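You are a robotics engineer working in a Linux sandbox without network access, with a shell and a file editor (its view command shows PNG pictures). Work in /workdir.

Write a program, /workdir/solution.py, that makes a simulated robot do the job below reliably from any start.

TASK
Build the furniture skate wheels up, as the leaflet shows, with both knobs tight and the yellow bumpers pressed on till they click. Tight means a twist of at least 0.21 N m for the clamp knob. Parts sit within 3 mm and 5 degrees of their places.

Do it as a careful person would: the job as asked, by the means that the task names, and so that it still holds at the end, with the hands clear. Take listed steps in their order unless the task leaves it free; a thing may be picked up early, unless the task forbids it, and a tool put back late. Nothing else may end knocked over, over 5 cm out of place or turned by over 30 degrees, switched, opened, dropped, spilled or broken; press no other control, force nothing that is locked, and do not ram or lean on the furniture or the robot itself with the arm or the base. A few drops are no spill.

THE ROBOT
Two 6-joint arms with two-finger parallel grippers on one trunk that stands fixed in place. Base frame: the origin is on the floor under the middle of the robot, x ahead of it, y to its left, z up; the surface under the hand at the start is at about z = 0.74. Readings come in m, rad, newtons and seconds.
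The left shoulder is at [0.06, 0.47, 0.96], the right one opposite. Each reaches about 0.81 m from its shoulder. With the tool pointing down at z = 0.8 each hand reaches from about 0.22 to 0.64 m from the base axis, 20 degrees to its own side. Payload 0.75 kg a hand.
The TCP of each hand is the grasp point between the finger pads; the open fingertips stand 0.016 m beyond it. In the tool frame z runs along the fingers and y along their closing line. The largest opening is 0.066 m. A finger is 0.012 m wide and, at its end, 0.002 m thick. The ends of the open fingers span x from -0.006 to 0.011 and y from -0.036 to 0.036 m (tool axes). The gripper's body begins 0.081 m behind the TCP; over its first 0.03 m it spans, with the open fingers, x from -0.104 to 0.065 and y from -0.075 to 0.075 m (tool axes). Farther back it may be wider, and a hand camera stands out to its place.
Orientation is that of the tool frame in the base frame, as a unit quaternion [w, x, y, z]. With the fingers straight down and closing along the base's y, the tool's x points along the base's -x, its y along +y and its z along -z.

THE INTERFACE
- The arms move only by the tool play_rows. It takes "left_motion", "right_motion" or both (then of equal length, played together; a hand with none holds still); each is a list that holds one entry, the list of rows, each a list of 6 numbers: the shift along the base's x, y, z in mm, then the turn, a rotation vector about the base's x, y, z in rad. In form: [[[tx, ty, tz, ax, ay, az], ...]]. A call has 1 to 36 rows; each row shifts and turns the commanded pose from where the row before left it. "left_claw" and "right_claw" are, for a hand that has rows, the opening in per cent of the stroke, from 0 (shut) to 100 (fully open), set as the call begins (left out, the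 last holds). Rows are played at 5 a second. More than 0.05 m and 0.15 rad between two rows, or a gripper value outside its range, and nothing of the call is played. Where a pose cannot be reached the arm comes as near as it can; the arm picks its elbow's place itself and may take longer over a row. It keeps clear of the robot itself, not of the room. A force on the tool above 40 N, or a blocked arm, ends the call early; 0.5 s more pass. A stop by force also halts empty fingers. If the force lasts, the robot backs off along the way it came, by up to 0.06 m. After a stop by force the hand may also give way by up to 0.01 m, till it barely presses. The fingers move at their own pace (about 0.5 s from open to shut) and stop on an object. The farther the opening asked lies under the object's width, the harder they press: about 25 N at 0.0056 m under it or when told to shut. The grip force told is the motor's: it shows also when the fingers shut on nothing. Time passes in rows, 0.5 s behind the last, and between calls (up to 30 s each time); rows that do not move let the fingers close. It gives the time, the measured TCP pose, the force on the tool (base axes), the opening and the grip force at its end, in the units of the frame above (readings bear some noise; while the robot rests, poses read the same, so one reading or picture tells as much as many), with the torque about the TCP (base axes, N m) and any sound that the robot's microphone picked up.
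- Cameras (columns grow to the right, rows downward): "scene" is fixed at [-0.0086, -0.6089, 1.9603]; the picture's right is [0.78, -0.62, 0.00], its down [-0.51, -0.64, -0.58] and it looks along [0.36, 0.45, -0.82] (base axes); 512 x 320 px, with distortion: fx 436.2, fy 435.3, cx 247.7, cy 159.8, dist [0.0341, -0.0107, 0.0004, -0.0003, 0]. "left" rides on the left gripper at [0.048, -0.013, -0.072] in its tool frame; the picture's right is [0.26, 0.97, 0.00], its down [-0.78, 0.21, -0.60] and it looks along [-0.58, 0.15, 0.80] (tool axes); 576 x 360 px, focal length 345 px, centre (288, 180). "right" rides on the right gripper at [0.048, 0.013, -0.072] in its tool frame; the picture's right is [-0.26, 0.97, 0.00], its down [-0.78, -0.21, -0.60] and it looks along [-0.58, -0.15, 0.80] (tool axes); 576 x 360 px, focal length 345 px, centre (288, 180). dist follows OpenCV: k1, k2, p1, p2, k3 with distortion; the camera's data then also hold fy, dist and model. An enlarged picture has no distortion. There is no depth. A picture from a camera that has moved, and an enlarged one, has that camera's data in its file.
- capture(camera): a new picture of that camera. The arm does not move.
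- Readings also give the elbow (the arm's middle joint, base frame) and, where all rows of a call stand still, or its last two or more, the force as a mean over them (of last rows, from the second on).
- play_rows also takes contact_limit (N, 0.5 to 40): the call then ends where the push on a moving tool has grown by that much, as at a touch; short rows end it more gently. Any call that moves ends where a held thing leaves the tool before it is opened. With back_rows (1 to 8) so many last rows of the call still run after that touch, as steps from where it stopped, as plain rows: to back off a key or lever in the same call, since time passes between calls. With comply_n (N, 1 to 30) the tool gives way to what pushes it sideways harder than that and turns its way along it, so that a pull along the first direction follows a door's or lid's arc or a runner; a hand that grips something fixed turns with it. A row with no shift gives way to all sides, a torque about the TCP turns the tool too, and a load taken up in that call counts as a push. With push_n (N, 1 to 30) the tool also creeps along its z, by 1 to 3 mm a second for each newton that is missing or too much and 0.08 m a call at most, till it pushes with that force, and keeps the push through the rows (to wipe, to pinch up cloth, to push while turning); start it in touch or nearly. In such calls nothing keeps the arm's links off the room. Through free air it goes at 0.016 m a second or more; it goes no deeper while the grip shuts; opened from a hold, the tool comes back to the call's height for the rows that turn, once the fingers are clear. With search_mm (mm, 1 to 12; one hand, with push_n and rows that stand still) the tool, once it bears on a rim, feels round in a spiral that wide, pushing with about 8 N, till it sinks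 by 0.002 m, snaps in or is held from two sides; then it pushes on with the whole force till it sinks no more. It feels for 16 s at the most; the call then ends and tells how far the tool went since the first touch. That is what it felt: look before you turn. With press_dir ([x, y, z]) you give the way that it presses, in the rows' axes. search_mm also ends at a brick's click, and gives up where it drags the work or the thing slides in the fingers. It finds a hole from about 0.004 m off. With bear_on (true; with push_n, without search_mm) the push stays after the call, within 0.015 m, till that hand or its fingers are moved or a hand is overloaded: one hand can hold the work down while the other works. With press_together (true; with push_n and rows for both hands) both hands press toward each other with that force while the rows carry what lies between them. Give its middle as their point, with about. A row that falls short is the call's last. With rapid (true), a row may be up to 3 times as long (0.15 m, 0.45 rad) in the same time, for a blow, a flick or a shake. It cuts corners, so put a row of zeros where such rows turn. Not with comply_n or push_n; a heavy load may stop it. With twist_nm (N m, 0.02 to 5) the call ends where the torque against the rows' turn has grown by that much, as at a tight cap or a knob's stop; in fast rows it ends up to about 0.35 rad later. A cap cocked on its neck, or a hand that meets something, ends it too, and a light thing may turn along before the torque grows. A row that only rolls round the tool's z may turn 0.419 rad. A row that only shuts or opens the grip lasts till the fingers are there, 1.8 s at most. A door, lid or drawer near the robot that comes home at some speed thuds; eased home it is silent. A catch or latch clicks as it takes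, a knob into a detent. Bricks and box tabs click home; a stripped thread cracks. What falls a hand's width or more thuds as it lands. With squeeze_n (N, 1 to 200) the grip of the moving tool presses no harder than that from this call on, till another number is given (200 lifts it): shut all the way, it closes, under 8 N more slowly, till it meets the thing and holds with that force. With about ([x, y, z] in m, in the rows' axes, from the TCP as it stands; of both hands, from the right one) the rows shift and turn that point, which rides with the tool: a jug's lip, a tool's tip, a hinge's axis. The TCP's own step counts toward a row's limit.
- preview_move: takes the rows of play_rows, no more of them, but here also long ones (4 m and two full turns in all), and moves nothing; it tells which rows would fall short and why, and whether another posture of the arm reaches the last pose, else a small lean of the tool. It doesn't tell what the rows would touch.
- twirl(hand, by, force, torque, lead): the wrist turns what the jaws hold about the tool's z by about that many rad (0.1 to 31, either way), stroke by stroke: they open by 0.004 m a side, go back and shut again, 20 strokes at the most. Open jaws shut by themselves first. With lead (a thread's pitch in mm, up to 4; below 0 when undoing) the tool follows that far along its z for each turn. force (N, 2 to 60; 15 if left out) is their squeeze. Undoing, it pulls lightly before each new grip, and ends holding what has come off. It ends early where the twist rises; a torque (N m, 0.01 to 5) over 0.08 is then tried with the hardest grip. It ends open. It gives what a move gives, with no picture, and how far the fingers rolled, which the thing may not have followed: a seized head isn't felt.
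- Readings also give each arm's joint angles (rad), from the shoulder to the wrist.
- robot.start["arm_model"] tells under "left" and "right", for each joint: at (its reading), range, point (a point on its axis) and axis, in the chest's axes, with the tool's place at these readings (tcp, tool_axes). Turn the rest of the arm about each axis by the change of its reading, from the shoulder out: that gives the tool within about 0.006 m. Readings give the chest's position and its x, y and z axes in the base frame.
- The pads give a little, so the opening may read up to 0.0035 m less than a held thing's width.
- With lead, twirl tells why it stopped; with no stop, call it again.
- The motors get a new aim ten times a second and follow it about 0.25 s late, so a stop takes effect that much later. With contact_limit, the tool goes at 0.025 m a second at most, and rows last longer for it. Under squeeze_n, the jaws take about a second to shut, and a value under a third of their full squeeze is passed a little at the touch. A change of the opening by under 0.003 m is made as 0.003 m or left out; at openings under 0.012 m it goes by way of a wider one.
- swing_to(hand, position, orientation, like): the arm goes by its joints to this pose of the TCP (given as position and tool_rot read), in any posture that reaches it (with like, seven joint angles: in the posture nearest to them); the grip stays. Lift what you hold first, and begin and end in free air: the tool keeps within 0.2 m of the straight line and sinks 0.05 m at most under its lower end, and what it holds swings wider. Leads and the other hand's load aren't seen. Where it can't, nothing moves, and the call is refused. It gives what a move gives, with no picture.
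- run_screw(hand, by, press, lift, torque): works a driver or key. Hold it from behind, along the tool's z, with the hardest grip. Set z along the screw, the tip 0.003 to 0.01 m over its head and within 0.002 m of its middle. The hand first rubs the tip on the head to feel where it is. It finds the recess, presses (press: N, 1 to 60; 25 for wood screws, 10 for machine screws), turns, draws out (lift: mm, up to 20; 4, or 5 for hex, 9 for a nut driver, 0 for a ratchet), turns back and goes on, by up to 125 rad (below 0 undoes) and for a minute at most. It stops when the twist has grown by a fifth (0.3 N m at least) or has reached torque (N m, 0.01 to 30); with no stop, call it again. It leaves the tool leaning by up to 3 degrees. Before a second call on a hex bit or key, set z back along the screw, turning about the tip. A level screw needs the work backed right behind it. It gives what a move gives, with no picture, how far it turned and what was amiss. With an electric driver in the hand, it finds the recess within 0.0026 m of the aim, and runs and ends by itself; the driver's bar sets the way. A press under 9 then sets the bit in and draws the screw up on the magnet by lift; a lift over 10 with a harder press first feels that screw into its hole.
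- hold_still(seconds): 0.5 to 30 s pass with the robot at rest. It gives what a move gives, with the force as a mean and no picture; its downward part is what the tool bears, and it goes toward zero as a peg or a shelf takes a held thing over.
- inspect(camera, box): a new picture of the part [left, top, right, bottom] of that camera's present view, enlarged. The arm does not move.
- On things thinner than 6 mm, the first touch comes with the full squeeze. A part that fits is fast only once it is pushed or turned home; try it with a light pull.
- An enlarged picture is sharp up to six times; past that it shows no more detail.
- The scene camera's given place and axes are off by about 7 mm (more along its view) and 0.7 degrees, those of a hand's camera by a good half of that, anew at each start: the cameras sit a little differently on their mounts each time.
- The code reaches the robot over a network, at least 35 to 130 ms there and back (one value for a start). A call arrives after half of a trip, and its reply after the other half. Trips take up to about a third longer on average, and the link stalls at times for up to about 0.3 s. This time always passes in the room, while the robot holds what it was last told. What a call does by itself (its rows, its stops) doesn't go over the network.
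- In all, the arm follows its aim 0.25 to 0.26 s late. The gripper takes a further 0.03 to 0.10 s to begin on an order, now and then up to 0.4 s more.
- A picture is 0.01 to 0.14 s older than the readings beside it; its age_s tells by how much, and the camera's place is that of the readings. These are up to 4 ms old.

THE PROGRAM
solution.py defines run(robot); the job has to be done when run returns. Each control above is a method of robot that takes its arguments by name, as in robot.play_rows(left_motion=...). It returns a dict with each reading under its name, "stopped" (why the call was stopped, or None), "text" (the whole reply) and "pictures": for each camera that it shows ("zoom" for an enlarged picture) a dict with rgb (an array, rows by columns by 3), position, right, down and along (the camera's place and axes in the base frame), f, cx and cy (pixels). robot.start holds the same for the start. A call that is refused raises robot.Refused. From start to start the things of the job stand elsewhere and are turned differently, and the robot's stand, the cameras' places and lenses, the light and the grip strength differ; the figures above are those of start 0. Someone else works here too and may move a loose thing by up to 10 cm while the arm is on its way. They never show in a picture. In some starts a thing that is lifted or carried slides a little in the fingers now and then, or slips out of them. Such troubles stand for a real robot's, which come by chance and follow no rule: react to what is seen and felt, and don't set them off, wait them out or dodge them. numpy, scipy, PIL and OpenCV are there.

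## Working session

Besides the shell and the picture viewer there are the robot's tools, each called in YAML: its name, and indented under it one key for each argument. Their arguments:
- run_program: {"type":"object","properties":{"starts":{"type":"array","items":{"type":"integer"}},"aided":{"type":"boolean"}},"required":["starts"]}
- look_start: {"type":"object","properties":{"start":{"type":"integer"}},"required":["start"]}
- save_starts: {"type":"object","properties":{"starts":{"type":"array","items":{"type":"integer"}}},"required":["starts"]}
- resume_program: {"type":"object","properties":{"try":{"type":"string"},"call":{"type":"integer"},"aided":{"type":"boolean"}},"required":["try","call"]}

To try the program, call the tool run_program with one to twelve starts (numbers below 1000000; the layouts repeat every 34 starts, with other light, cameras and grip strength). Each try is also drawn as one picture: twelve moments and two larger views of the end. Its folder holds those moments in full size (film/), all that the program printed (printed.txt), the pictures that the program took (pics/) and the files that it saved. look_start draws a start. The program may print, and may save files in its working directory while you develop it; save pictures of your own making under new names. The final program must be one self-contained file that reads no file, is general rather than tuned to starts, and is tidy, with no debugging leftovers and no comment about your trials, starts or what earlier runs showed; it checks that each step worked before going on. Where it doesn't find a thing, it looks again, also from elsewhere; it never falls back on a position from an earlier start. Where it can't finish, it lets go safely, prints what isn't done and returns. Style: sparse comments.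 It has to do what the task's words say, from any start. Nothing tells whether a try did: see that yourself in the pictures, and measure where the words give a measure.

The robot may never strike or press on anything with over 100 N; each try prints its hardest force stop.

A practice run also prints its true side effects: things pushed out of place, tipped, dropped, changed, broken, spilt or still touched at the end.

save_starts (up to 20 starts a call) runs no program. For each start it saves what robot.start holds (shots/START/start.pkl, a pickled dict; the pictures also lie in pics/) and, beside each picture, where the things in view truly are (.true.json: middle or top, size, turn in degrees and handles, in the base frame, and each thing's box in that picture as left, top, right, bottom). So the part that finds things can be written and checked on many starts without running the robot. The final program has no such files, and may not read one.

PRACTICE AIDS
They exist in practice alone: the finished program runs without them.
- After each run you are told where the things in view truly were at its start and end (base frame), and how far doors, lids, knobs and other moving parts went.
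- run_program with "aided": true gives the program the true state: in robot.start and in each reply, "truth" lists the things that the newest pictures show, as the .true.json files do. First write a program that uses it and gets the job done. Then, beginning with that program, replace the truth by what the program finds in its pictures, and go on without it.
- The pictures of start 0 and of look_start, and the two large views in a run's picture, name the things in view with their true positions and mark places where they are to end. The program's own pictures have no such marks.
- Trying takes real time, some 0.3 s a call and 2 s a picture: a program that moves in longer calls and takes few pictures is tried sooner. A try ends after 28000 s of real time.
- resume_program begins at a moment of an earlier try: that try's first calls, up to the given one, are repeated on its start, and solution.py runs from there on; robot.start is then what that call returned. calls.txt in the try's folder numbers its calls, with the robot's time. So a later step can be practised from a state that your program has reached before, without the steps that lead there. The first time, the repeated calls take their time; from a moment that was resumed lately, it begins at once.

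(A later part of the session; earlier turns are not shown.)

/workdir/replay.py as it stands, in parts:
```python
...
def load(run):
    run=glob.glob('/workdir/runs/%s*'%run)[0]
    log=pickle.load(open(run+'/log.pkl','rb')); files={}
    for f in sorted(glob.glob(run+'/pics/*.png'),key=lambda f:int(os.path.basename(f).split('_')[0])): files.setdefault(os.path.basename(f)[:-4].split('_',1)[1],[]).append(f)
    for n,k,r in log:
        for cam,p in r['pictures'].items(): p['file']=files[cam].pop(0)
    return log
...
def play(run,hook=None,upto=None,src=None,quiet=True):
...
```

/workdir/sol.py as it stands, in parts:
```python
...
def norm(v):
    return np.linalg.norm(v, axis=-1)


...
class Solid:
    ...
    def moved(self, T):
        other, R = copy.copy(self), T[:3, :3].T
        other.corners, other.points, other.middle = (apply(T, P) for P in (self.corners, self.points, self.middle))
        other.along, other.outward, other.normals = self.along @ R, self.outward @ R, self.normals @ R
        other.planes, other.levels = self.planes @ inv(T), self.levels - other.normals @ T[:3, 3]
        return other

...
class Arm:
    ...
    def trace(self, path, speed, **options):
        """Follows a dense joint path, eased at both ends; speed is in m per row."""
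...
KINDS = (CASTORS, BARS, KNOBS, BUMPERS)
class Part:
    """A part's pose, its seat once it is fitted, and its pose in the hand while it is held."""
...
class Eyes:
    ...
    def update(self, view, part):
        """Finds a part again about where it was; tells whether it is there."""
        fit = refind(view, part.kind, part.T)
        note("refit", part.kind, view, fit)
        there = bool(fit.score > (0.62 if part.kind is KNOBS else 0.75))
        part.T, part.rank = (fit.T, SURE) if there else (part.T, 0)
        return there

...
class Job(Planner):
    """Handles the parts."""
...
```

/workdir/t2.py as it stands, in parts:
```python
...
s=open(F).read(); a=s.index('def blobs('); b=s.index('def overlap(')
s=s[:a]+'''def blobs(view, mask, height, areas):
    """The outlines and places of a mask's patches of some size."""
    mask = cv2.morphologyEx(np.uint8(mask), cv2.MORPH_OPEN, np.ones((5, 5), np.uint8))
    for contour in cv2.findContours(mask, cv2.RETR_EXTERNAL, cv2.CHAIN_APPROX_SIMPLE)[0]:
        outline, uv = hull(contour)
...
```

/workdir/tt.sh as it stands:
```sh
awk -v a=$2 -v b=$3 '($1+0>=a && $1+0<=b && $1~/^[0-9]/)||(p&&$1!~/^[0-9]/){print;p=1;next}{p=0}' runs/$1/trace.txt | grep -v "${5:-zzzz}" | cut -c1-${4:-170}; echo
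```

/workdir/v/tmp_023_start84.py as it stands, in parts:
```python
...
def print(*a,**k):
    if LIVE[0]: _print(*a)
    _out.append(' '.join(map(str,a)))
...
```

View /workdir/v/m.png

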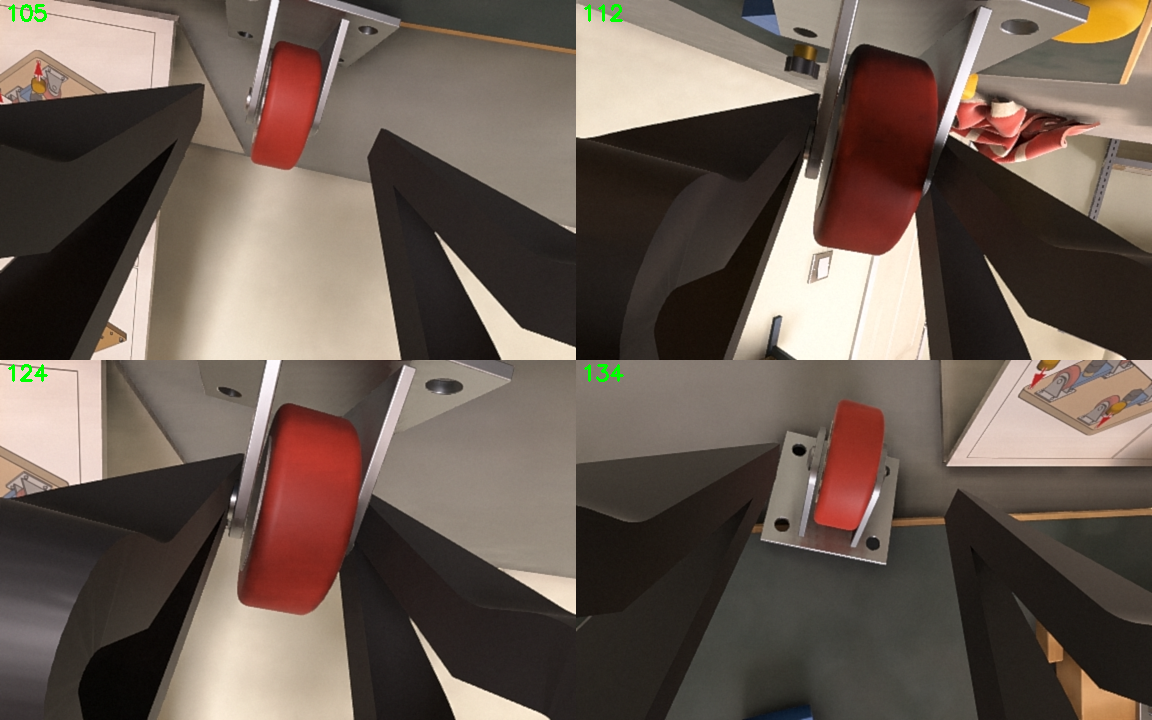

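```bash
cd /workdir && for f in runs/0{19,2}*/trace.txt; do awk -v f=$f '/PLAN/{plan=$0} /width 0.0[23]/{ if (plan ~ /castor/) {print f; print plan; print; n=4; next}} n>0 && /held|!|^[a-z]/{print; n--} /PLAN/{n=0}' $f; done 2>/dev/null | cut -c1-200 | head -60; sh tt.sh 025_start85 137 141 300; python3 - <<'E'
import pickle,numpy as np
log=pickle.load(open('/workdir/runs/025_start85/log.pkl','rb'))
for n in (108,109,110,111,138,139,140,141):
    name,k,r=log[n]; print(n,name,len(k.get('left_motion',[[]])[0]),r['left_position'],r['left_gripper_width'],r['left_grip_force'],r.get('heard'),r['time'])
E
```

```text
runs/019_start51/trace.txt
105 154.4 PLAN castor [-64.0 85.0 0.0] left cost 9.2 from [164.7 275.2 -23.7]  lean 39 q [-22  62  48   1  32  -6] -> lean 55 q [-34  49  78 -76  45 113]
110 166.1   width 0.0273
113 171.2   held castor sc 0.60 n 103 shown 1.00 at [-61.9 86.3 47.1] yaw 2 lean 3.2 x [1.6 -2.0 0.2 2.4 1.3 2.2]
115 174.8   held castor sc 0.63 n 108 shown 1.00 at [-64.2 83.9 20.4] yaw 1 lean 0.1 x [0.3 -0.2 0.1 0.1 0.2 0.6]
124 185.2   held castor sc 0.62 n 108 shown 1.00 at [-63.7 82.7 31.2] yaw 1 lean 1.2 x [0.4 -0.4 0.1 0.5 0.5 0.4]
127 190.4   held castor sc 0.65 n 113 shown 1.00 at [-65.7 84.3 20.6] yaw -0 lean 1.1 x [-0.4 0.5 -0.1 -1.0 -0.7 -0.4]
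runs/021_start62/trace.txt
 39  65.2 PLAN castor [-64.0 -85.0 0.0] right cost 3.0 from [122.9 -249.0 -20.9]  lean 35 q [ 20  60  50  10  35 160] -> lean 35 q [ 34  52  63  36  50 103]
 45  79.5   width 0.0273
 48  83.9   held castor sc 0.93 n 171 shown 1.00 at [-63.0 -84.0 47.4] yaw -180 lean 0.2 x [-0.2 0.5 0.1 -0.2 0.4 -0.0]
 50  86.3   held castor sc 0.94 n 173 shown 1.00 at [-65.0 -85.0 20.8] yaw 180 lean 0.3 x [0.0 -0.0 0.1 0.3 -0.0 0.1]
runs/022_start68/trace.txt
 81 152.9 PLAN castor [-64.0 -85.0 0.0] right cost 5.7 from [162.2 -298.1 -23.3]  lean 29 q [  17   59   51  -14   44 -155] -> lean 50 q [27 41 92 69 46 67]
 88 169.6   width 0.0274
 92 181.0   held castor sc 0.70 n 147 shown 1.00 at [-64.2 -80.4 47.0] yaw -180 lean 7.3 x [-0.3 2.2 -4.3 7.2 0.7 -0.1]
 94 184.1   held castor sc 0.78 n 146 shown 1.00 at [-64.8 -83.6 20.6] yaw 180 lean 0.2 x [-0.0 0.0 -0.1 0.2 -0.0 -0.1]
runs/022_start96/trace.txt
 50  90.4 PLAN castor [-64.0 -85.0 0.0] right cost 3.0 from [123.0 -249.1 -20.7]  lean 35 q [ 20  61  49  10  36 160] -> lean 35 q [ 34  52  63  36  51 103]
 56 104.4   width 0.0274
 58 ! stopped in row 4 (right hand): the held thing left the tool; the comma []
castor: stopped in row 4 (right hand): the held thing left the tool; the commanded pose is now the measured one
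 60 !  ['right hand out of reach, approached as far as the arm can: row 22 (row 22: the arm is stretched; short by 0.003 m and 0.07 rad)']
runs/022_start96/trace.txt
 68 127.3 PLAN castor [-64.0 -85.0 0.0] right cost 4.2 from [126.2 -240.0 -20.5]  lean 45 q [ 19  59  58  30  22 137] -> lean 45 q [31 51 69 52 47 87]
 73 142.8   width 0.0274
 76 147.2   held castor sc 0.74 n 133 shown 1.00 at [-64.1 -86.5 48.8] yaw -180 lean 2.4 x [-0.3 0.6 -0.1 -0.2 0.0 -0.1]
 78 150.2   held castor sc 0.74 n 133 shown 1.00 at [-64.5 -84.6 21.3] yaw -180 lean 0.2 x [-0.0 0.0 -0.1 0.2 -0.0 -0.2]
runs/025_start85/trace.txt
103 169.9 PLAN castor [-64.0 85.0 0.0] left cost 10.1 from [165.6 274.2 -23.7] STAGE [-100.0 220.0 -21.0] lean 40 q [-22  62  49   3  30  -9] -> lean 60 q [ -60   58   69   54   88 -127]
109 179.0   width 0.0273
112 184.3   held castor sc 0.64 n 92 shown 1.00 at [-108.4 211.2 29.3] yaw 142 lean 28.6 x [-1.6 1.9 0.1 2.1 0.3 1.3]
114 !  ['left hand out of reach, approached as far as the arm can: row 2 (row 2: joint 2 at its end (1 is at the shoulder); short by 0.004 m and 0.017 rad)']
115 !  ['left hand out of reach, approached as far as the arm can: row 2 (row 2: joint 2 at its end (1 is at the shoulder); short by 0.005 m and 0.017 rad)']
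116 !  ['left hand out of reach, approached as far as the arm can: row 2 (row 2: joint 2 at its end (1 is at the shoulder); short by 0.005 m and 0.017 rad)']
runs/025_start85/trace.txt
132 212.1 PLAN castor [-64.0 85.0 0.0] left cost 7.7 from [166.5 274.6 -23.9]  lean 36 q [-23  65  43   3  38 170] -> lean 55 q [-34  49  79 -76  45 -66]
138 224.2   width 0.0273
140 ! stopped in row 7 (left hand): the held thing left the tool; the comman []
castor: stopped in row 7 (left hand): the held thing left the tool; the commanded pose is now the measured one
castor: no way was found to bring it there
castor: no way was found to bring it there
137 223.3   eased miss [-1.1 0.3 -0.2 -0.0 0.6 -0.2] F [-9.2, 4.2, 3.8] M [0.04, 0.25, 0.06] w 49.3 tq 0.07
138 224.2   width 0.0273
140 ! stopped in row 7 (left hand): the held thing left the tool; the comman []
castor: stopped in row 7 (left hand): the held thing left the tool; the commanded pose is now the measured one

108 play_rows 2 [0.7087, 0.2081, 0.7846] 0.0486 0.1 None 178.0
109 play_rows 1 [0.7095, 0.2077, 0.7848] 0.0273 32.4 None 179.0
110 play_rows 4 [0.7074, 0.2079, 0.7984] 0.0273 32.9 None 180.3
111 play_rows 17 [0.4367, 0.1495, 0.838] 0.0273 32.9 None 184.3
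138 play_rows 1 [0.7062, 0.2088, 0.7839] 0.0273 33.2 None 224.2
139 play_rows 4 [0.7035, 0.2102, 0.7981] 0.0273 33.2 None 225.6
140 play_rows 22 [0.6817, 0.1849, 0.8931] 0.0 23.0 None 228.0
141 hold_still 0 [0.6817, 0.1849, 0.893] 0.0 22.8 None 229.6
```

```bash
cd /workdir && cat > t11.py <<'E'
import glob,re,pickle,numpy as np
S={}
for d in sorted(glob.glob('runs/01[5-9]_*')+glob.glob('runs/02*')):
    try: L=open(d+'/trace.txt').read().split('\n')
    except Exception: continue
    kind=None; first=False; npick=0; ev=[]
    for l in L:
        m=re.match(r'\s*(\d+)\s+\S+ PLAN (\w+).*lean (\d+) q.*-> lean (\d+)',l)
        if m: kind=m[2]; plan=(m[3],m[4])
        m=re.match(r'\s*(\d+)\s+(\S+)\s+width (\S+)',l)
        if m and float(m[3])>0.01: first=True; npick+=1; w=float(m[3]); S.setdefault(kind,[0,0,0])[0]+=1; n0=int(m[1])
        m=re.match(r'\s*(\d+)\s+\S+\s+held .* sc (\S+).* lean (\S+) x \[(.*)\]',l)
        if m:
            x=np.array(m[4].split(),float)
            if np.linalg.norm(x[:3])>4.5 or (first and float(m[3])>9 and float(m[3])<70): ev.append('#%d %s slide%s %s lean %s'%(npick,kind,'' if first else '(late)',x[:3],m[3])); S[kind][1]+=1
            first=False
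        m=re.match(r'\s*(\d+) ! stopped in row (\d+).*left the tool',l)
        if m: ev.append('#%d %s OUT call+%d row %s w %.1f lean %s'%(npick,kind,int(m[1])-n0,m[2],w*1000,plan)); S[kind][2]+=1
    if ev: print(d[5:],'; '.join(ev))
print(S)
E
python3 t11.py | cut -c1-330
```

```text
016_start0 #4 castor OUT call+1 row 4 w 49.0 lean ('15', '15')
016_start11 #4 castor OUT call+2 row 12 w 48.6 lean ('48', '45')
016_start13 #3 castor slide [ 0.9  0.2 -5. ] lean 3.0
016_start3 #5 keeper slide [ 5.9  0.2 -0.2] lean 3.2
018_start14 #26 bumper slide [-2.1 -2.3 -8.3] lean 1.3
018_start7 #8 castor OUT call+2 row 5 w 48.6 lean ('20', '20'); #11 keeper slide [ 4.4  0.7 -2.8] lean 3.4; #14 keeper slide [8.4 0.8 5.5] lean 2.3; #15 keeper slide [ 0.5 -0.1 -6. ] lean 1.9
019_start38 #8 clamp slide [1.  1.  5.5] lean 4.6
019_start45 #4 castor slide [ 1.3  0.1 -6. ] lean 5.0; #8 clamp slide [-0.1  0.3 -6.4] lean 1.8
019_start46 #3 castor OUT call+1 row 4 w 48.8 lean ('34', '40'); #5 castor OUT call+2 row 6 w 48.8 lean ('32', '25'); #8 keeper slide [ 0.4 -0.7 -4.1] lean 10.7
020_start49 #8 clamp slide [-0.4 -0.6  5.5] lean 9.9
020_start63 #6 keeper slide [19.6  0.8 -4.2] lean 15.2; #8 clamp slide [1.4 0.6 4.7] lean 0.5
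022_start68 #1 castor OUT call+2 row 1 w 48.6 lean ('30', '30'); #2 castor OUT call+1 row 4 w 48.6 lean ('20', '28'); #4 castor slide [-0.3  2.2 -4.3] lean 7.3; #7 keeper OUT call+2 row 6 w 31.3 lean ('30', '30')
022_start83 #7 clamp slide [ 0.7 -0.1  4.5] lean 2.1
022_start88 #10 clamp slide [ 0.1 -0.1  5.8] lean 2.7
022_start96 #2 castor OUT call+2 row 4 w 27.4 lean ('35', '35'); #13 bumper slide [-0.1  0.   5.7] lean 6.5
022_start97 #6 keeper slide [20.2  0.3 -4.2] lean 12.3
023_start73 #4 castor slide [-0.7  0.  -4.9] lean 2.2; #5 keeper OUT call+2 row 2 w 31.2 lean ('31', '30')
025_start77 #6 keeper OUT call+2 row 4 w 31.1 lean ('20', '20')
025_start79 #10 clamp slide [-0.1  0.1 -6.1] lean 1.6
025_start80 #6 keeper slide [ 10.    0.  -16.1] lean 9.0
025_start81 #11 bumper slide(late) [ 0.1 -1.   8.6] lean 4.5
025_start85 #2 castor OUT call+2 row 5 w 48.6 lean ('30', '30'); #5 castor slide [-1.6  1.9  0.1] lean 28.6; #6 castor OUT call+2 row 7 w 27.3 lean ('36', '55')
025_start98 #9 clamp slide [ 0.6 -0.6 -9.5] lean 0.2
{'castor': [300, 5, 10], 'keeper': [166, 8, 3], 'clamp': [152, 8, 0], 'bumper': [321, 3, 0]}
```

```bash
cd /workdir && cat > grabjob.py <<'E'
"""python3 grabjob.py run upto -> v/job_<run>_<upto>.pkl with the parts, bench and arms' calibration"""
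import sys,gc,pickle,replay
run,upto=sys.argv[1],int(sys.argv[2])
keep={}
def hook(m,n,what,*a):
    if 'job' not in keep:
        for o in gc.get_objects():
            if type(o).__name__=='Job': keep['job']=o
m=replay.play(run,hook,upto); job=keep['job']
arms=[{k:v for k,v in a.__dict__.items() if k not in('robot','chain','held')} for a in job.arms]
parts=[(m.KINDS.index(p.kind),p.T,None if p.seat is None else [s is p.seat for s in p.kind.seats].index(True),p.moves,p.setbacks) for p in job.parts]
start=job.robot.start
pickle.dump((start,arms,parts),open('v/job_%s_%d.pkl'%(run,upto),'wb'))
E
cat > loadjob.py <<'E'
import pickle,numpy as np
from sol import *
np.set_printoptions(precision=2,suppress=True,linewidth=170)
def loadjob(name):
    start_,arms,parts=pickle.load(open('v/job_%s.pkl'%name,'rb'))
    class R: start=start_; Refused=KeyError
    job=Job(R)
    for a,d in zip(job.arms,arms): a.__dict__.update(d)
    for k,T,seat,moves,sb in parts:
        p=Part(KINDS[k],T); p.moves,p.setbacks=moves,sb; job.parts.append(p)
        if seat is not None: p.seat=p.kind.seats[seat]; job.bench=job.bench+[s.moved(T) for s in p.kind.solids]
    job.active=job.arms[0]
    return job
E
(python3 grabjob.py 025_start85 101; python3 grabjob.py 025_start85 150) & sh tt.sh 025_start80 95 215 180 "look\|step\|part off\|found [cb]" | head -70; wait; ls v/job*
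```

```text
103 160.2   refit castor sc 0.97 n 203 shown 1.00 at [-63.7 84.4 0.2] yaw -0 lean 0.2 x [0.1 -0.4 -0.2 0.3 0.4 -0.0]
keeper bar: no way was found to bring it there
106 165.4   found keeper bar sc 0.97 n 105 shown 1.00 at [163.5 281.5 -25.9] yaw 96 lean 30.2 x [0.5 -0.5 0.2 2.7 -5.8 5.2]
112 170.6 STUDY keeper bar 3 rank 0.99 n 485 at [163.5 281.8 -25.6] yaw 96 lean 28.9 afloat -0.6 []
112 170.6 PLAN keeper bar [0.0 -85.0 3.0] right cost 2.2 from [109.9 -441.1 -20.7]  lean 24 q [-13  63  45  25  75 129] -> lean 5 q [  35   52   57   -3   68 -144]
116 184.2   refit keeper bar sc 1.00 n 126 shown 0.73 at [111.6 -442.1 -20.6] yaw 29 lean 21.2 x [1.8 -1.1 0.1 0.2 1.4 -1.9]
120 189.3   eased miss [0.7 0.7 3.6 -0.3 -0.3 0.7] F [-2.3, 0.1, 2.6] M [-0.02, 0.21, 0.1] w 49.7 tq 0.05
121 190.3   width 0.0312
125 202.4   held keeper bar sc 0.94 n 132 shown 0.72 at [0.1 -89.9 61.9] yaw -1 lean 2.8 x [-0.3 -0.0 -0.5 -0.9 0.9 -1.0]
128 205.7   held keeper bar sc 0.97 n 136 shown 0.75 at [-1.4 -84.7 40.6] yaw 0 lean 1.4 x [-0.6 0.1 -0.4 1.1 0.2 0.1]
131 209.7   held keeper bar sc 0.95 n 134 shown 0.76 at [1.1 -85.2 40.0] yaw -0 lean 0.7 x [-0.2 0.0 -0.1 0.1 -0.2 -0.1]
140 218.7   held keeper bar sc 0.95 n 134 shown 0.76 at [4.1 -83.9 53.1] yaw -0 lean 1.1 x [-0.1 -0.0 0.0 -0.1 -0.1 -0.0]
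143 222.2   held keeper bar sc 0.95 n 133 shown 0.76 at [0.1 -84.9 41.0] yaw -0 lean 0.2 x [0.1 0.0 -0.0 0.1 0.1 0.0]
154 234.2   refit keeper bar sc 0.99 n 122 shown 0.79 at [0.6 -84.2 2.7] yaw 0 lean 0.3 x [0.6 -0.0 0.8 0.1 0.0 0.3]
157 245.9   refit keeper bar sc 0.81 n 66 shown 0.29 at [162.3 281.3 -25.5] yaw 95 lean 28.1 x [-1.2 -0.6 0.1 -0.5 -0.8 -0.9]
161 251.5   eased miss [0.6 1.0 2.2 0.1 -0.1 0.5] F [-16.5, 2.1, 4.5] M [0.09, -0.21, 0.1] w 0.0 tq 0.02
162 254.3   shoved miss [1.2 -1.2 3.7 -0.2 -0.6 -0.3] F [18.7, -4.2, -8.2] M [0.01, 0.21, -0.19] w 0.0 tq -0.12
keeper bar: no way was found to bring it there
167 265.8   found keeper bar sc 0.97 n 106 shown 1.00 at [165.7 262.8 -30.2] yaw 97 lean 28.0 x [0.7 -0.4 -2.4 2.4 1.0 6.2]
173 271.3 STUDY keeper bar 3 rank 0.99 n 487 at [165.9 264.4 -26.3] yaw 97 lean 26.5 afloat -0.8 []
keeper bar: no way was found to bring it there
176 275.3   found keeper bar sc 0.96 n 102 shown 1.00 at [166.0 264.4 -25.6] yaw 97 lean 26.9 x [0.6 0.2 -0.4 -2.3 5.9 -7.3]
182 281.0 STUDY keeper bar 3 []
185 291.6   refit keeper bar sc 1.00 n 96 shown 0.33 at [165.1 263.9 -25.5] yaw 97 lean 25.6 x [-1.0 -0.4 0.1 -1.2 -1.3 -0.3]
187 295.2   eased miss [-0.1 0.5 -0.6 0.2 0.1 0.3] F [-17.4, 2.6, 5.9] M [0.1, 0.23, -0.16] w 0.0 tq -0.13
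188 298.0   shoved miss [-2.8 -10.0 1.2 -0.6 -0.1 -0.8] F [18.5, -2.8, -8.9] M [-0.03, 0.28, -0.04] w 0.0 tq 0.02
keeper bar: no way was found to bring it there
193 310.1   found keeper bar sc 0.96 n 101 shown 1.00 at [163.6 254.0 -24.4] yaw 99 lean 28.1 x [0.4 -0.3 1.8 2.8 -7.8 7.9]
200 324.9 STUDY keeper bar 3 rank 0.96 n 493 at [163.6 252.8 -24.3] yaw 99 lean 27.2 afloat 0.5 []
keeper bar: no way was found to bring it there
204 340.1   found keeper bar sc 0.97 n 105 shown 1.00 at [163.7 253.4 -24.7] yaw 99 lean 27.0 x [0.7 0.1 -0.8 -2.4 3.0 -5.3]
211 355.3 STUDY keeper bar 3 rank 0.99 n 516 at [163.6 253.4 -25.4] yaw 99 lean 27.0 afloat -0.7 []
213 361.4   refit keeper bar sc 0.92 n 54 shown 0.29 at [163.4 252.1 -23.6] yaw 99 lean 25.7 x [-0.3 -1.3 1.1 -0.9 -1.3 -0.3]

v/job_025_start85_101.pkl
v/job_025_start85_150.pkl
```

```bash
cd /workdir; ls; ls src; wc -l src/*.py final.py sol.py solution.py; ls runs 2>/dev/null | tail -5
```

```text
build.sh
cl.py
collect.py
dev.py
drops.py
e1.py
e2.py
e3.py
e9.py
ed.py
exlib.py
exp.py
exp_board.py
fake.py
final.py
grab.py
grabjob.py
jointlog.py
kin.py
kin_test.py
lag.py
lib0.py
load.txt
loadjob.py
mk.sh
montage.py
noway.py
pics
rect.py
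replay.py
runs
shots
show.py
sim.py
simrun.sh
sol.py
solution.py
src
src_old1
src_old2
src_old3
src_old4
src_old5
src_old6
start0
states.py
strip.py
sumry.py
t.py
t10.py
t11.py
t2.py
t3.py
t4.py
t5.py
t6.py
t7.py
t8.py
t9.py
trace.py
truths.py
tt.sh
tv.py
v
views.py
a_base.py
b_models.py
c_vision.py
d_kin.py
e_find.py
f_job.py
   131 src/a_base.py
   157 src/b_models.py
   156 src/c_vision.py
   306 src/d_kin.py
   379 src/e_find.py
   716 src/f_job.py
  1822 final.py
  1845 sol.py
  1900 solution.py
  7412 total
025_start81
025_start82
025_start85
025_start87
025_start98
```

```bash
cd /workdir; cat src/f_job.py | sed -n 1,520p
```

```text
# ---------------------------------------------------------------- the job

MAT_TINT = np.array([-0.01, -0.10])
SURVEY = np.array([(-90, 300), (60, 300), (-20, 420), (130, 400), (-170, 250), (110, 200), (-120, 430),
                   (-40, 90), (90, 80), (-190, 80), (-260, 330), (20, 520)]) * MM
PITCH = 1.25 * MM
SNUG, TIGHT = 0.2, 0.47
SURE = 3
SHOVE = 40 * MM


def note(*words):
    pass


class Eyes:
    """Keeps track of the bench and of the parts on it."""

    def __init__(self, robot):
        self.robot, self.troubles = robot, (Setback, robot.Refused, ValueError, cv2.error)
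        self.arms = [Arm(robot, side) for side in HANDS]
        self.parts, self.bench, self.active = [], BENCH, None
        self.lost, self.awkward = None, []

    def loose(self, kind=None):
        held = [arm.held for arm in self.arms]
        return [p for p in self.parts if kind in (None, p.kind) and p.seat is None and p not in held]

    def vacant(self, kind):
        return [seat for seat in kind.seats if not any(p.seat is seat for p in self.parts)]

    def use(self, arm):
        if self.active not in (None, arm):
            self.park(self.active)
        self.active = arm

    def park(self, arm, outward=-0.15):
        q = np.array([outward * arm.sign, -0.25, 1.9, 0, 1.35, np.clip(arm.q[5], -2.7, 2.7)])
        arm.travel(arm.tool(q))

    def look(self, arm, shot=None):
        """A new picture, with the hand's pose set right by what it shows of the bench."""
        view = arm.view(shot or arm.shoot())
        tool, doubt, pair = arm.tool(), arm.doubt(), view.screens[0][0]
        view.screens += [(p.kind.solids, p.T) for p in self.loose()]
        if arm.held:
            view.screens.append((arm.held.kind.solids, tool @ arm.held.grip))
        view.pivot, view.cov, ahead = tool[:3, 3], doubt, view.on_level(view.centre, 0)
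        size = np.sqrt(np.trace(view.doubt_at(ahead)[:3, :3]))
        offsets = [(0, 0)] if size < 7 * MM else grid((0, -1, 1), (0, -1, 1)) * min(size, 15 * MM)
        fit = max((Fit([view], self.bench, np.eye(4), doubt, view.pivot, reaches(view, ahead, 2.5 * size),
                       start=np.r_[d, 0, 0, 0, 0]) for d in offsets), key=lambda f: f.count)
        view.anchored = fit.share > 0.45 and fit.count > 30
        note("look", arm, view, fit)
        if view.anchored:
            view.T, view.cov = inv(fit.T) @ view.T, fit.cov
            arm.learn(inv(fit.T) @ tool, fit.cov)
        view.screens = [(pair, arm.tool()), ([s for s in self.bench if s.bulky], np.eye(4))]
        return view

    def balance(self, arm, view):
        """Takes the camera's colour cast from the mat."""
        P = grid(np.arange(-140, 141, 10), np.arange(-420, 421, 10), [-20]) * MM
        uv = view.project(P)
        u, v = uv[view.holds(uv) & ~view.hidden(P, view.screens)].astype(int).T
        if len(u) > 50:
            arm.cast = np.median(view.tints[v, u], 0) - MAT_TINT

    def scan(self, view, known=()):
        """Brings the list of loose parts up to date, but for the known ones; returns those that the view shows."""
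        seen = list(known)
        for kind in KINDS:
            done = [p for p in self.parts if p.kind is kind and (p.seat is not None or p in known)]
            for outline, p in patches(view, kind, done):
                if not view.holds(outline, 2).all() and any(norm(q.middle - p) < 0.05 for q in self.loose(kind)):
                    continue
                if any(q.rank >= SURE and overlap(silhouette(view, kind, q.T)[0], outline) > 0.85 for q in self.loose(kind)):
                    continue
                fit = find(view, kind, outline, p)
                note("found", kind, view, fit)
                clash = any(norm(q.middle - apply(fit.T, kind.middle)) < 32 * MM for q in self.parts if q.kind is not kind)
                if fit.score > (0.68 if fit.shown > 0.95 else 0.8) and fit.shown > 0.7 and not clash:
                    seen.append(self.enter(kind, fit, known))
        for part in self.loose():
            if part not in seen and self.gone(view, part):
                note("gone", part.kind.name, part.middle)
                self.parts.remove(part)
        return seen

    def gone(self, view, part):
        P = apply(part.T, part.kind.solids[0].corners[::5] / 2 + part.kind.middle / 2)
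        uv, others = view.project(P), [(p.kind.solids, p.T) for p in self.loose() if p is not part]
        if not view.holds(uv, 15).all() or view.hidden(P, view.screens + others).any():
            return False
        u, v = uv.astype(int).T
        return sum(view.maps[s.stuff][v, u].mean() for s in part.kind.body) < 0.08

    def enter(self, kind, fit, known):
        new = Part(kind, fit.T, fit.rank + fit.shown)
        for part in self.loose(kind):
            if norm(part.middle - new.middle) < 26 * MM:
                moved = norm(part.middle - new.middle) > 8 * MM and fit.shown > 0.95 and fit.score > 0.9
                if part not in known and (moved or new.rank >= part.rank):
                    part.T, part.rank, part.checked = new.T, new.rank, False
                return part
        self.parts.append(new)
        return new

    def update(self, view, part):
        """Finds a part again about where it was; tells whether it is there."""
        fit = refind(view, part.kind, part.T)
        note("refit", part.kind, view, fit)
        there = bool(fit.score > (0.62 if part.kind is KNOBS else 0.75))
        part.T, part.rank = (fit.T, SURE) if there else (part.T, 0)
        return there

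    def confirm(self, arm, part):
        view = self.look(arm)
        if not self.update(view, part) and part not in self.scan(view):
            self.lose(part, part.middle)
            raise Setback("it is not where it was put")

    def lose(self, part, near):
        self.parts, self.lost = [p for p in self.parts if p is not part], near

    def begin(self):
        """Each arm finds its camera's place, the deck, and the parts on its side."""
        for arm in self.arms:
            self.park(arm)
            arm.calibrate([self.robot.start["pictures"][arm.side], arm.shoot()])
        for arm in self.arms:
            self.use(arm)
            for x, y in ((0.5, 0.17), (0.56, 0.1), (0.45, 0.25), (0.58, 0.25)):
                arm.base = np.eye(4)
                arm.travel(arm.overview(np.array([x, y * arm.sign]), 1.14))
                shot = arm.shoot()
                arm.base = inv(find_deck(arm.view(shot)))
                view = self.look(arm, shot)
                if view.anchored:
                    self.balance(arm, view)
                    break
            else:
                raise Setback("the deck was not found")
            for n, at in enumerate(SURVEY[:7]):
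                here = [p.kind for p in self.parts if p.T[1, 3] * arm.sign > 0]
                if n >= 2 and all(2 * here.count(kind) >= len(kind.seats) for kind in KINDS):
                    break
                self.survey(arm, at * (1, arm.sign))

    def survey(self, arm, at):
        self.use(arm)
        arm.travel(arm.overview(at, 0.28), **arm.claw(0.066))
        view = self.look(arm)
        self.scan(view)
        return view

    def search(self, kind, near):
        """Looks about a point, and then all over the bench, until another part of a kind shows."""
        known, studied = [p for p in self.parts if p.kind is kind], []
        places = sorted(np.vstack([SURVEY, SURVEY * (1, -1)]), key=lambda at: (at[1] * near[1] < 0, norm(at - near[:2])))
        for at in [near[:2]] + places:
            arm = self.arms[int(at[1] < 0)]
            view = self.survey(arm, at)
            known = [p for p in known if p in self.parts]
            leads = [(find(view, kind, outline, p).score, p) for outline, p in patches(view, kind, known)]
            for score, p in sorted(leads, key=lambda lead: -lead[0]):
                if score > 0.5 * (kind is KNOBS) - 0.01 and all(norm(p - q) > 25 * MM for q in studied):
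                    studied.append(p)
                    if self.study(arm, kind, p, known):
                        return
            if any(p not in known for p in self.loose(kind)):
                return

    def study(self, arm, kind, p, known):
        """Looks at a patch from several sides; tells whether it is a part, lying in whatever way."""
        poses, sides = arm.viewpoints(p)
        sightings, cost = [], -sides[:, 2]
        for _ in range(5 if len(poses) else 0):
            k = np.argmin(cost + 0.05 * abs(arm.joints(poses) - arm.q).sum(1))
            cost = cost + 2 * ramp(norm(sides - sides[k]), 0.7, 0)
            if room(poses[k, None], gripper(0.066), self.obstacles()) < 0:
                continue
            arm.travel(poses[k])
            view = self.look(arm)
            off = [(norm(hull(outline)[1] - view.project(p)), outline) for outline, _ in patches(view, kind, known)]
            off, outline = min(off, key=lambda pair: pair[0], default=(np.inf, None))
            if off < 70:
                sightings.append((view, outline))
                p = crossing(sightings, p)
            if len(sightings) == 3:
                break
        fit = find_anyhow(sightings, kind, p) if len(sightings) > 1 else None
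        note("studied", kind, sightings, fit)
        if not fit or fit.rank < 0.65:
            return False
        part = Part(kind, fit.T, SURE)
        self.parts = [q for q in self.parts if q.kind is not kind or q in known or norm(q.middle - p) > 45 * MM] + [part]
        if kind is BUMPERS:
            for view, _ in sightings:
                self.orient(view, part)
        return True

    def check_ends(self, arm, part):
        """Looks at an end of a fallen bumper, to tell on which side its hole is."""
        poses = (part.T @ BUMPERS.grasps[::2] @ pose(np.array([60, 0, -100]) * MM)).reshape(-1, 4, 4)
        facing = abs(unit(apply(poses, arm.mount[:3, 3]) - part.middle) @ part.T[:3, 2])
        cost = abs(facing - 0.8) + abs(poses[:, 2, 1]) + (1 + poses[:, 2, 2]) / 2
        fine = (arm.spare(arm.joints(poses)) > 0.05) & (apply(poses, gripper(0.066)[::4])[..., 2].min(1) > 0.03)
        self.use(arm)
        for T in poses[fine][np.argsort(cost[fine])][:30:10]:
            if room(T[None], gripper(0.066), self.obstacles(part)) > 0:
                arm.travel(T, **arm.claw(0.066))
                view = self.look(arm)
                if not self.update(view, part):
                    break
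                self.orient(view, part)
                if part.checked:
                    break
        part.checked = True

    def orient(self, view, part):
        end, hole = hollow_face(view, part.T)
        if end and hole != (end < 0):
            part.T = part.T @ about(rot(0, np.pi), BUMPERS.middle)
        part.checked |= end != 0

    def obstacles(self, part=None):
        fixed = [s for s in self.bench + AROUND if s not in BOARD + DECK[:1]]
        return [(fixed, np.eye(4))] + [(p.kind.solids, p.T) for p in self.loose() if p is not part]


class Planner(Eyes):
    """Chooses the arm, the part and the grasp."""

    def options(self, arm, part, T=None, guide=0.0):
        return Options(arm, part.kind, part.T if T is None else T, self.obstacles(part), T is not None, guide)

    def spots(self, arm, part):
        """Poses on free, flat places in which to set a part down for a new grasp, the handiest first."""
        kind, shoulder = part.kind, apply(arm.base, arm.chain.shoulder)
        P = np.vstack([grid(np.arange(-100, 101, 40), np.r_[-380:-200:40, 220:390:40], [0]),
                       grid([-215], np.arange(-360, 361, 60), [0]), grid((-50, 0, 50), [0], [0])]) * MM
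        P = [p for p in P if all(norm((p - q.middle)[:2]) > kind.radius + q.kind.radius + 12 * MM
                                 for q in self.parts if q is not part)]
        P.sort(key=lambda p: abs(norm((p - shoulder)[:2]) - 0.47) + 0.2 * norm(p - part.middle))
        stances = [(np.eye(3), (30, -30, 60, -60, 0) if kind.period == np.pi else (0,))]
        if lean_of(part.T) > 1:
            stances += [(rot(1, 15 * DEG), (0, 180))] if kind is CASTORS else [
                (R, (180, 150, 210, 90, -90, 0, 30, -30)) for R in kind.falls[:1]]
        if lean_of(part.T) > 2.5:
            stances += [(part.T[:3, :3], (0,))]
        for R, turns in stances:
            for p in P[:8]:
                heading = np.arctan2(p[1] - shoulder[1], p[0] - shoulder[0])
                for turn in turns:
                    yield kind.resting(rot(2, heading + arm.sign * turn * DEG) @ R, p)[0]

    def candidates(self, kind, seat):
        """The parts to choose from for a seat: one that lies in its way, else those on its side, else any."""
        loose = [p for p in self.loose(kind) if not any(p.sits(other) for other in self.vacant(kind))]
        return [p for p in loose if kind.crowds(p.T, seat)] or [p for p in loose if p.T[1, 3] * seat[1, 3] > 0] or loose

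    def plan(self, parts, seat):
        """The next transfer toward a seat: its cost, arm, part, goal, and the grasps to pick and to put."""
        best, staged = (np.inf,), []
        for part in parts:
            for arm in self.arms:
                picks, puts = self.options(arm, part), self.options(arm, part, seat, part.kind.guide)
                cost, first, last = picks.pair(puts)
                best = min(best, (cost + part.burden, arm, part, seat, first, last), key=lambda plan: plan[0])
                staged.append((picks, puts, arm, part))
        if not staged:
            return best
        floor, puts, setter = min(((puts.least(), puts, arm) for _, puts, arm, _ in staged), key=lambda s: s[0])
        for picks, _, arm, part in sorted(staged, key=lambda s: s[0].least() + s[3].burden + (s[2] is not setter)):
            least = picks.least() + floor + part.burden + 2.5 + 3 * part.moves
            for spot in self.spots(setter, part):
                if best[0] <= least + 1:
                    break
                cost, first, last = picks.pair(self.options(arm, part, spot))
                if cost + floor + 2.5 < best[0]:
                    onward = min(self.options(setter, part, spot).pair(puts)[0], 20 + 10 * lean_of(spot))
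                    cost += onward + part.burden + 1.5 + 3 * part.moves
                    best = min(best, (cost, arm, part, spot, first, last), key=lambda plan: plan[0])
        return best

    def shoves(self, arm, part):
        """Points and directions for shoving a part, the one that leaves it handiest first."""
        kind, ranked = part.kind, []
        for heading, shift in grid(np.arange(0, 360, 30), (-35, 0, 35) if kind is BARS else [0]):
            way, point = rot(2, heading * DEG)[:, 0], part.middle + part.T[:3, 0] * shift * MM
            leverage = np.cross(point - part.middle, way)[2] / (25 * MM)
            slide = SHOVE / (1 + leverage ** 2)
            *_, (T, _) = kind.stances(rot(2, slide * leverage / (25 * MM)) @ kind.level(part.T), part.middle + slide * way)
            cost = min(Options(arm, kind, T, self.obstacles(part)).least(), 10)
            ranked.append((cost + 10 * norm(T[:3, 3] - apply(arm.base, arm.chain.shoulder)), point, way))
        return [shove[1:] for shove in sorted(ranked, key=lambda shove: shove[0])]

    def rake(self, arm, part):
        """The tool's poses for the best shove that the shut fingertips have the reach and the room for."""
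        cloud, bodies = gripper(0), self.obstacles(part)
        hands = grasps(0, 0, np.arange(0, 61, 10), np.arange(0, 360, 15), rolls=(0, 90, -90)).reshape(-1, 1, 4, 4)
        for point, way in self.shoves(arm, part):
            poses = pose(point * (1, 1, 0) + UP * TABLE_Z + np.outer(np.arange(-70, 41, 5) * MM, way)) @ hands
            poses = poses[arm.spare(arm.joints(poses[:, 14])) > 0]
            cost = 2 * poses[:, 0, 2, 2] + abs(poses[:, 0, 2, 1]) + abs(arm.joints(poses[:, 14])[:, 5]) / 3
            for stroke in poses[np.argsort(cost)]:
                P = apply(stroke, cloud)
                stroke = raised(stroke, (ground(P) - P[..., 2]).max(1) + 3 * MM)
                first = np.argmax(room(stroke, cloud, [(part.kind.solids, part.T)]) < 0) - 1
                stroke = stroke[first:first + 11]
                if (first >= 0 and arm.spare(arm.joints(stroke)).min() > 0 and room(stroke, cloud, bodies).min() > -MM
                        and room(stroke, cloud, [(part.kind.solids, part.T)]).min() < -5 * MM):
                    return stroke
        return None

    def stroke(self, knob, seat):
        """The arm and the stroke for turning a knob; a stretched arm keeps its height badly and comes last."""
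        for bend in 0.65, 0.55, 0.45, 0.35:
            arm, poses = max(((arm, self.sweep(arm, knob, seat, bend)) for arm in self.arms), key=lambda pair: len(pair[1]))
            if len(poses) > 3 - (bend < 0.4):
                return arm, poses
        raise Setback("there is no room to turn it")

    def sweep(self, arm, knob, seat, bend):
        """The longest clockwise stroke about a knob, as poses of the tool in the seat's frame."""
        best, bodies = [], self.obstacles(knob)
        for tilt in sorted(range(-50, 51, 5), key=abs):
            poses = grasps(18, 6, [tilt], np.arange(720, 0, -10))[0]
            q = arm.joints(seat @ poses)
            fine = (arm.spare(q) > 0.05) & (arm.spare(arm.joints(raised(seat @ poses, 20 * MM))) > 0.01)
            fine &= (arm.bend(q) > bend) & (abs(np.diff(q, axis=0, prepend=q[:1])).max(1) < 0.6)
            if fine.any():
                fine[fine] = room(seat @ poses[fine], gripper(46 * MM), bodies) > 0
            runs = ndimage.label(fine)[0]
            for k in range(1, runs.max() + 1):
                run = poses[runs == k]
                n = min(len(run) if len(run) < 7 else (len(run) - 1) // 6 * 6 + 1, 19)
                if n > len(best):
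                    best = run[(len(run) - n) // 2:][:n]
        return best


class Job(Planner):
    """Handles the parts."""

    def pick(self, arm, part, grasp):
        kind, planned = part.kind, part.T
        self.use(arm)
        arm.travel(planned @ grasp @ BACK_OFF, **arm.claw(kind.opening(grasp)))
        view = self.look(arm)
        there = self.update(view, part)
        if part not in self.scan(view, [part] * there):
            self.lose(part, planned[:3, 3])
            raise Setback("it is no longer where it was")
        if kind is BUMPERS:
            self.orient(view, part)
        T = kind.like(part.T, planned)
        moved, target = gap(planned, T), T @ grasp
        if (norm(moved[:3]) > 12 * MM or norm(moved[3:]) > 12 * DEG or arm.spare(arm.joints(target)) < -0.04
                or room(target[None], gripper(kind.opening(grasp)), self.obstacles(part)) < -3 * MM):
            raise Setback("it lies otherwise than it seemed")
        arm.line(raised(target, 6 * MM))
        arm.ease(target)
        if arm.bearing:
            arm.line(raised(arm.tool(), 2 * MM), touching=True)
        width = arm.grip(0)
        note("width", width)
        if not -9 * MM < width - kind.span(grasp) < 3 * MM:
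            arm.grip(kind.opening(grasp))
            arm.line(arm.tool() @ BACK_OFF)
            self.lose(part, part.middle)
            raise Setback("the fingers did not close on it")
        part.grip = inv(arm.tool()) @ T @ pose(R=rot(2, kind.askew(grasp)))
        part.grip[1, 3] -= apply(part.grip @ grasp, PAD)[1]
        arm.held, part.origin = part, arm.tool()
        arm.line(raised(arm.tool(), 25 * MM), 12 * MM, touching=True)
        if arm.tool()[2, 3] < part.origin[2, 3] + 8 * MM:
            arm.line(part.origin, touching=True)
            self.release(arm)
            raise Setback("it is stuck")

    def in_hand(self, arm):
        """Looks where the hand is and how the part sits in the fingers."""
        part, kind = arm.held, arm.held.kind
        if arm.width < 12 * MM:
            raise Setback("it slipped out of the fingers")
        view = self.look(arm)
        tool = arm.tool()
        guess, axes = tool @ part.grip, tool[:3, :3]
        turn = (4 if kind.period == np.pi else 2) * DEG
        across = part.grip[1, :3]
        squash = (kind is BUMPERS) * np.clip(1 - (arm.width + 1.2 * MM) / kind.span(inv(part.grip)), 0, 0.09)
        shape = about(np.eye(3) - squash * np.outer(across, across), kind.middle)
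        fits = [fit_part(view, kind, T, spread(np.array([2.5, 1, 2.5]) * MM, turn, axes), 4 * MM, shape)
                for T in [guess] + [hanging(guess)] * (kind is CASTORS)]
        if max(f.score for f in fits) < 0.8:
            guesses = [about(exp(axes[:, 1] * a * DEG), apply(tool, PAD)) @ guess for a in (0, -15, 15, -30, 30)]
            guesses += [guess @ about(rot(0, a * DEG), UP * AXLE) if kind is CASTORS else raised(guess, a * 0.6 * MM)
                        for a in (-10, 10)]
            for T in guesses:
                fits.append(fit_part(view, kind, T, spread(np.array([6, 1.5, 6]) * MM, 2 * turn, axes), 9 * MM, shape))
                fits[-1].score -= 0.08
        fit = max(fits, key=lambda f: f.score)
        note("held", kind, view, fit)
        if fit.score > 0.4:
            part.grip = inv(tool) @ fit.T
        return fit.score > 0.4

    def aimed(self, arm, tool, goal):
        """The tool's pose, near the given one, that brings the held part to goal."""
        return goal @ inv(arm.held.kind.like(tool @ arm.held.grip, goal)) @ tool

    def miss(self, arm, goal):
        return arm.held.kind.miss(arm.tool() @ arm.held.grip, goal)

    def align(self, arm, goal, height):
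        """Brings the held part square over its goal."""
        kind, hover = arm.held.kind, raised(goal, height)
        for n in range(4):
            target = self.aimed(arm, arm.tool(), goal)
            if (arm.spare(arm.joints(target)) < -0.06
                    or room(target[None], gripper(arm.width + 11 * MM), self.obstacles()) < -3.5 * MM):
                raise Setback("it has shifted too far in the fingers")
            arm.descend(raised(target, height))
            seen = self.in_hand(arm)
            miss = self.miss(arm, hover)
            note("hover", miss)
            square = norm(miss[3:]) < ((1.3 if kind.period == np.pi else 2.5) + 0.4 * n) * DEG
            if seen and square and norm(miss[:2]) < 4 * MM and miss[2] < 6 * MM:
                return
        raise Setback("it could not be brought over its place")

    def lower(self, arm, goal, guide):
        """Lets the held part down in steps, steered until it meets its pins; returns the height that is left."""
        miss, waits = self.miss(arm, goal)[:3], 0
        asked = -miss[2]
        while asked > -2.5 * MM and 0.3 * MM < -miss[2] < asked + 5 * MM and not arm.bearing:
            height = -miss[2]
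            free = height > guide + 1.2 * MM
            step = min((7 if not -6 * MM < height - guide < 14 * MM else 4) * MM, asked + 2.6 * MM)
            if guide and free and height < guide + 6 * MM and norm(miss[:2]) > 1.1 * MM and waits < 3:
                step, waits = 0.6 * MM, waits + 1
            arm.steer(apply(arm.tool(), arm.held.grip[:3, 3]), np.r_[0.8 * free * miss[:2], -step], height - step < guide + MM)
            miss, asked = self.miss(arm, goal)[:3], asked - step
            if -miss[2] > guide + 3 * MM:
                asked = max(asked, -miss[2] - 3 * MM)
            note("step", miss, asked)
        return -miss[2]

    def insert(self, arm, seat):
        kind = arm.held.kind
        goal, guide = raised(seat, kind.rest), kind.guide - kind.rest
        for n in range(5):
            self.align(arm, goal, guide + 12 * MM)
            aside = rot(2, n * 120 * DEG)[:, 0] * (n > 1) * 1.1 * MM
            left = self.lower(arm, pose(aside) @ goal, guide)
            if left < (min(3 * MM, guide / 2) if n < 2 else guide - 2.5 * MM) and norm(self.miss(arm, goal)[:2]) < 7 * MM:
                return
            arm.line(raised(arm.tool(), guide - left + 25 * MM), 10 * MM, touching=True)
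            self.in_hand(arm)
        raise Setback("it does not go onto its pins")

    def release(self, arm):
        """Lets go, backs off and looks where the part has come to rest."""
        part, arm.held = arm.held, None
        part.T = arm.tool() @ part.grip
        arm.grip(arm.width + 12 * MM)
        arm.line(arm.tool() @ BACK_OFF, 12 * MM, touching=True)
        self.confirm(arm, part)

    def set_down(self, arm, tool, goal):
        arm.travel(self.aimed(arm, tool, raised(goal, 40 * MM)))
        self.in_hand(arm)
        arm.descend(self.aimed(arm, arm.tool(), raised(goal, 10 * MM)))
        self.lower(arm, goal, 0)
        self.release(arm)

    def transfer(self, arm, part, goal, first, last, seat):
        kind = part.kind
        arm.tried += [part.T @ first, goal @ last]
        self.pick(arm, part, first)
        if kind is CASTORS and abs(part.T[2, 0]) < 0.5:
            part.grip = inv(goal @ last) @ hanging(goal @ last @ part.grip)
        if goal is not seat:
            part.moves += 1
            return self.set_down(arm, goal @ last, goal)
        arm.travel(self.aimed(arm, goal @ last, raised(goal, kind.guide + 40 * MM)))
        self.in_hand(arm)
        self.insert(arm, seat)
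        if kind is BUMPERS:
            self.press(arm, seat)
        self.release(arm)

    def loosen(self, part, seat):
        """Has a part that no grasp serves looked at afresh; if that was done before, shoves it first."""
        arm, before = self.arms[int(part.middle[1] < 0)], part.middle
        again = any(norm(before - p) < 10 * MM for p in self.awkward)
        fits = any(np.isfinite(self.options(either, part, seat).least()) for either in self.arms)
        stroke = self.rake(arm, part) if again and fits else None
        self.awkward.append(before)
        if stroke is not None:
            self.use(arm)
            arm.travel(raised(stroke[0], 40 * MM), **arm.claw(0))
            if self.update(self.look(arm), part) and norm(part.middle - before) < 6 * MM:
                arm.descend(raised(stroke[0], 5 * MM))
                arm.ease(stroke[0])
                arm.trace(arm.posture(stroke[1:]), 6 * MM, touching=True, may_stop=True)
                note("shoved", arm, stroke[-1])
                arm.line(raised(arm.tool(), 30 * MM), 12 * MM, touching=True)
        self.lose(part, part.middle)

    def clicked(self, seat):
        return any(norm(at - seat[:2, 3]) < 60 * MM for arm in self.arms for at in arm.clicks)

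    def press(self, arm, seat):
        """Pushes straight down, ever harder, until the bumper snaps home."""
        for force in 12, 18, 24, 30:
```

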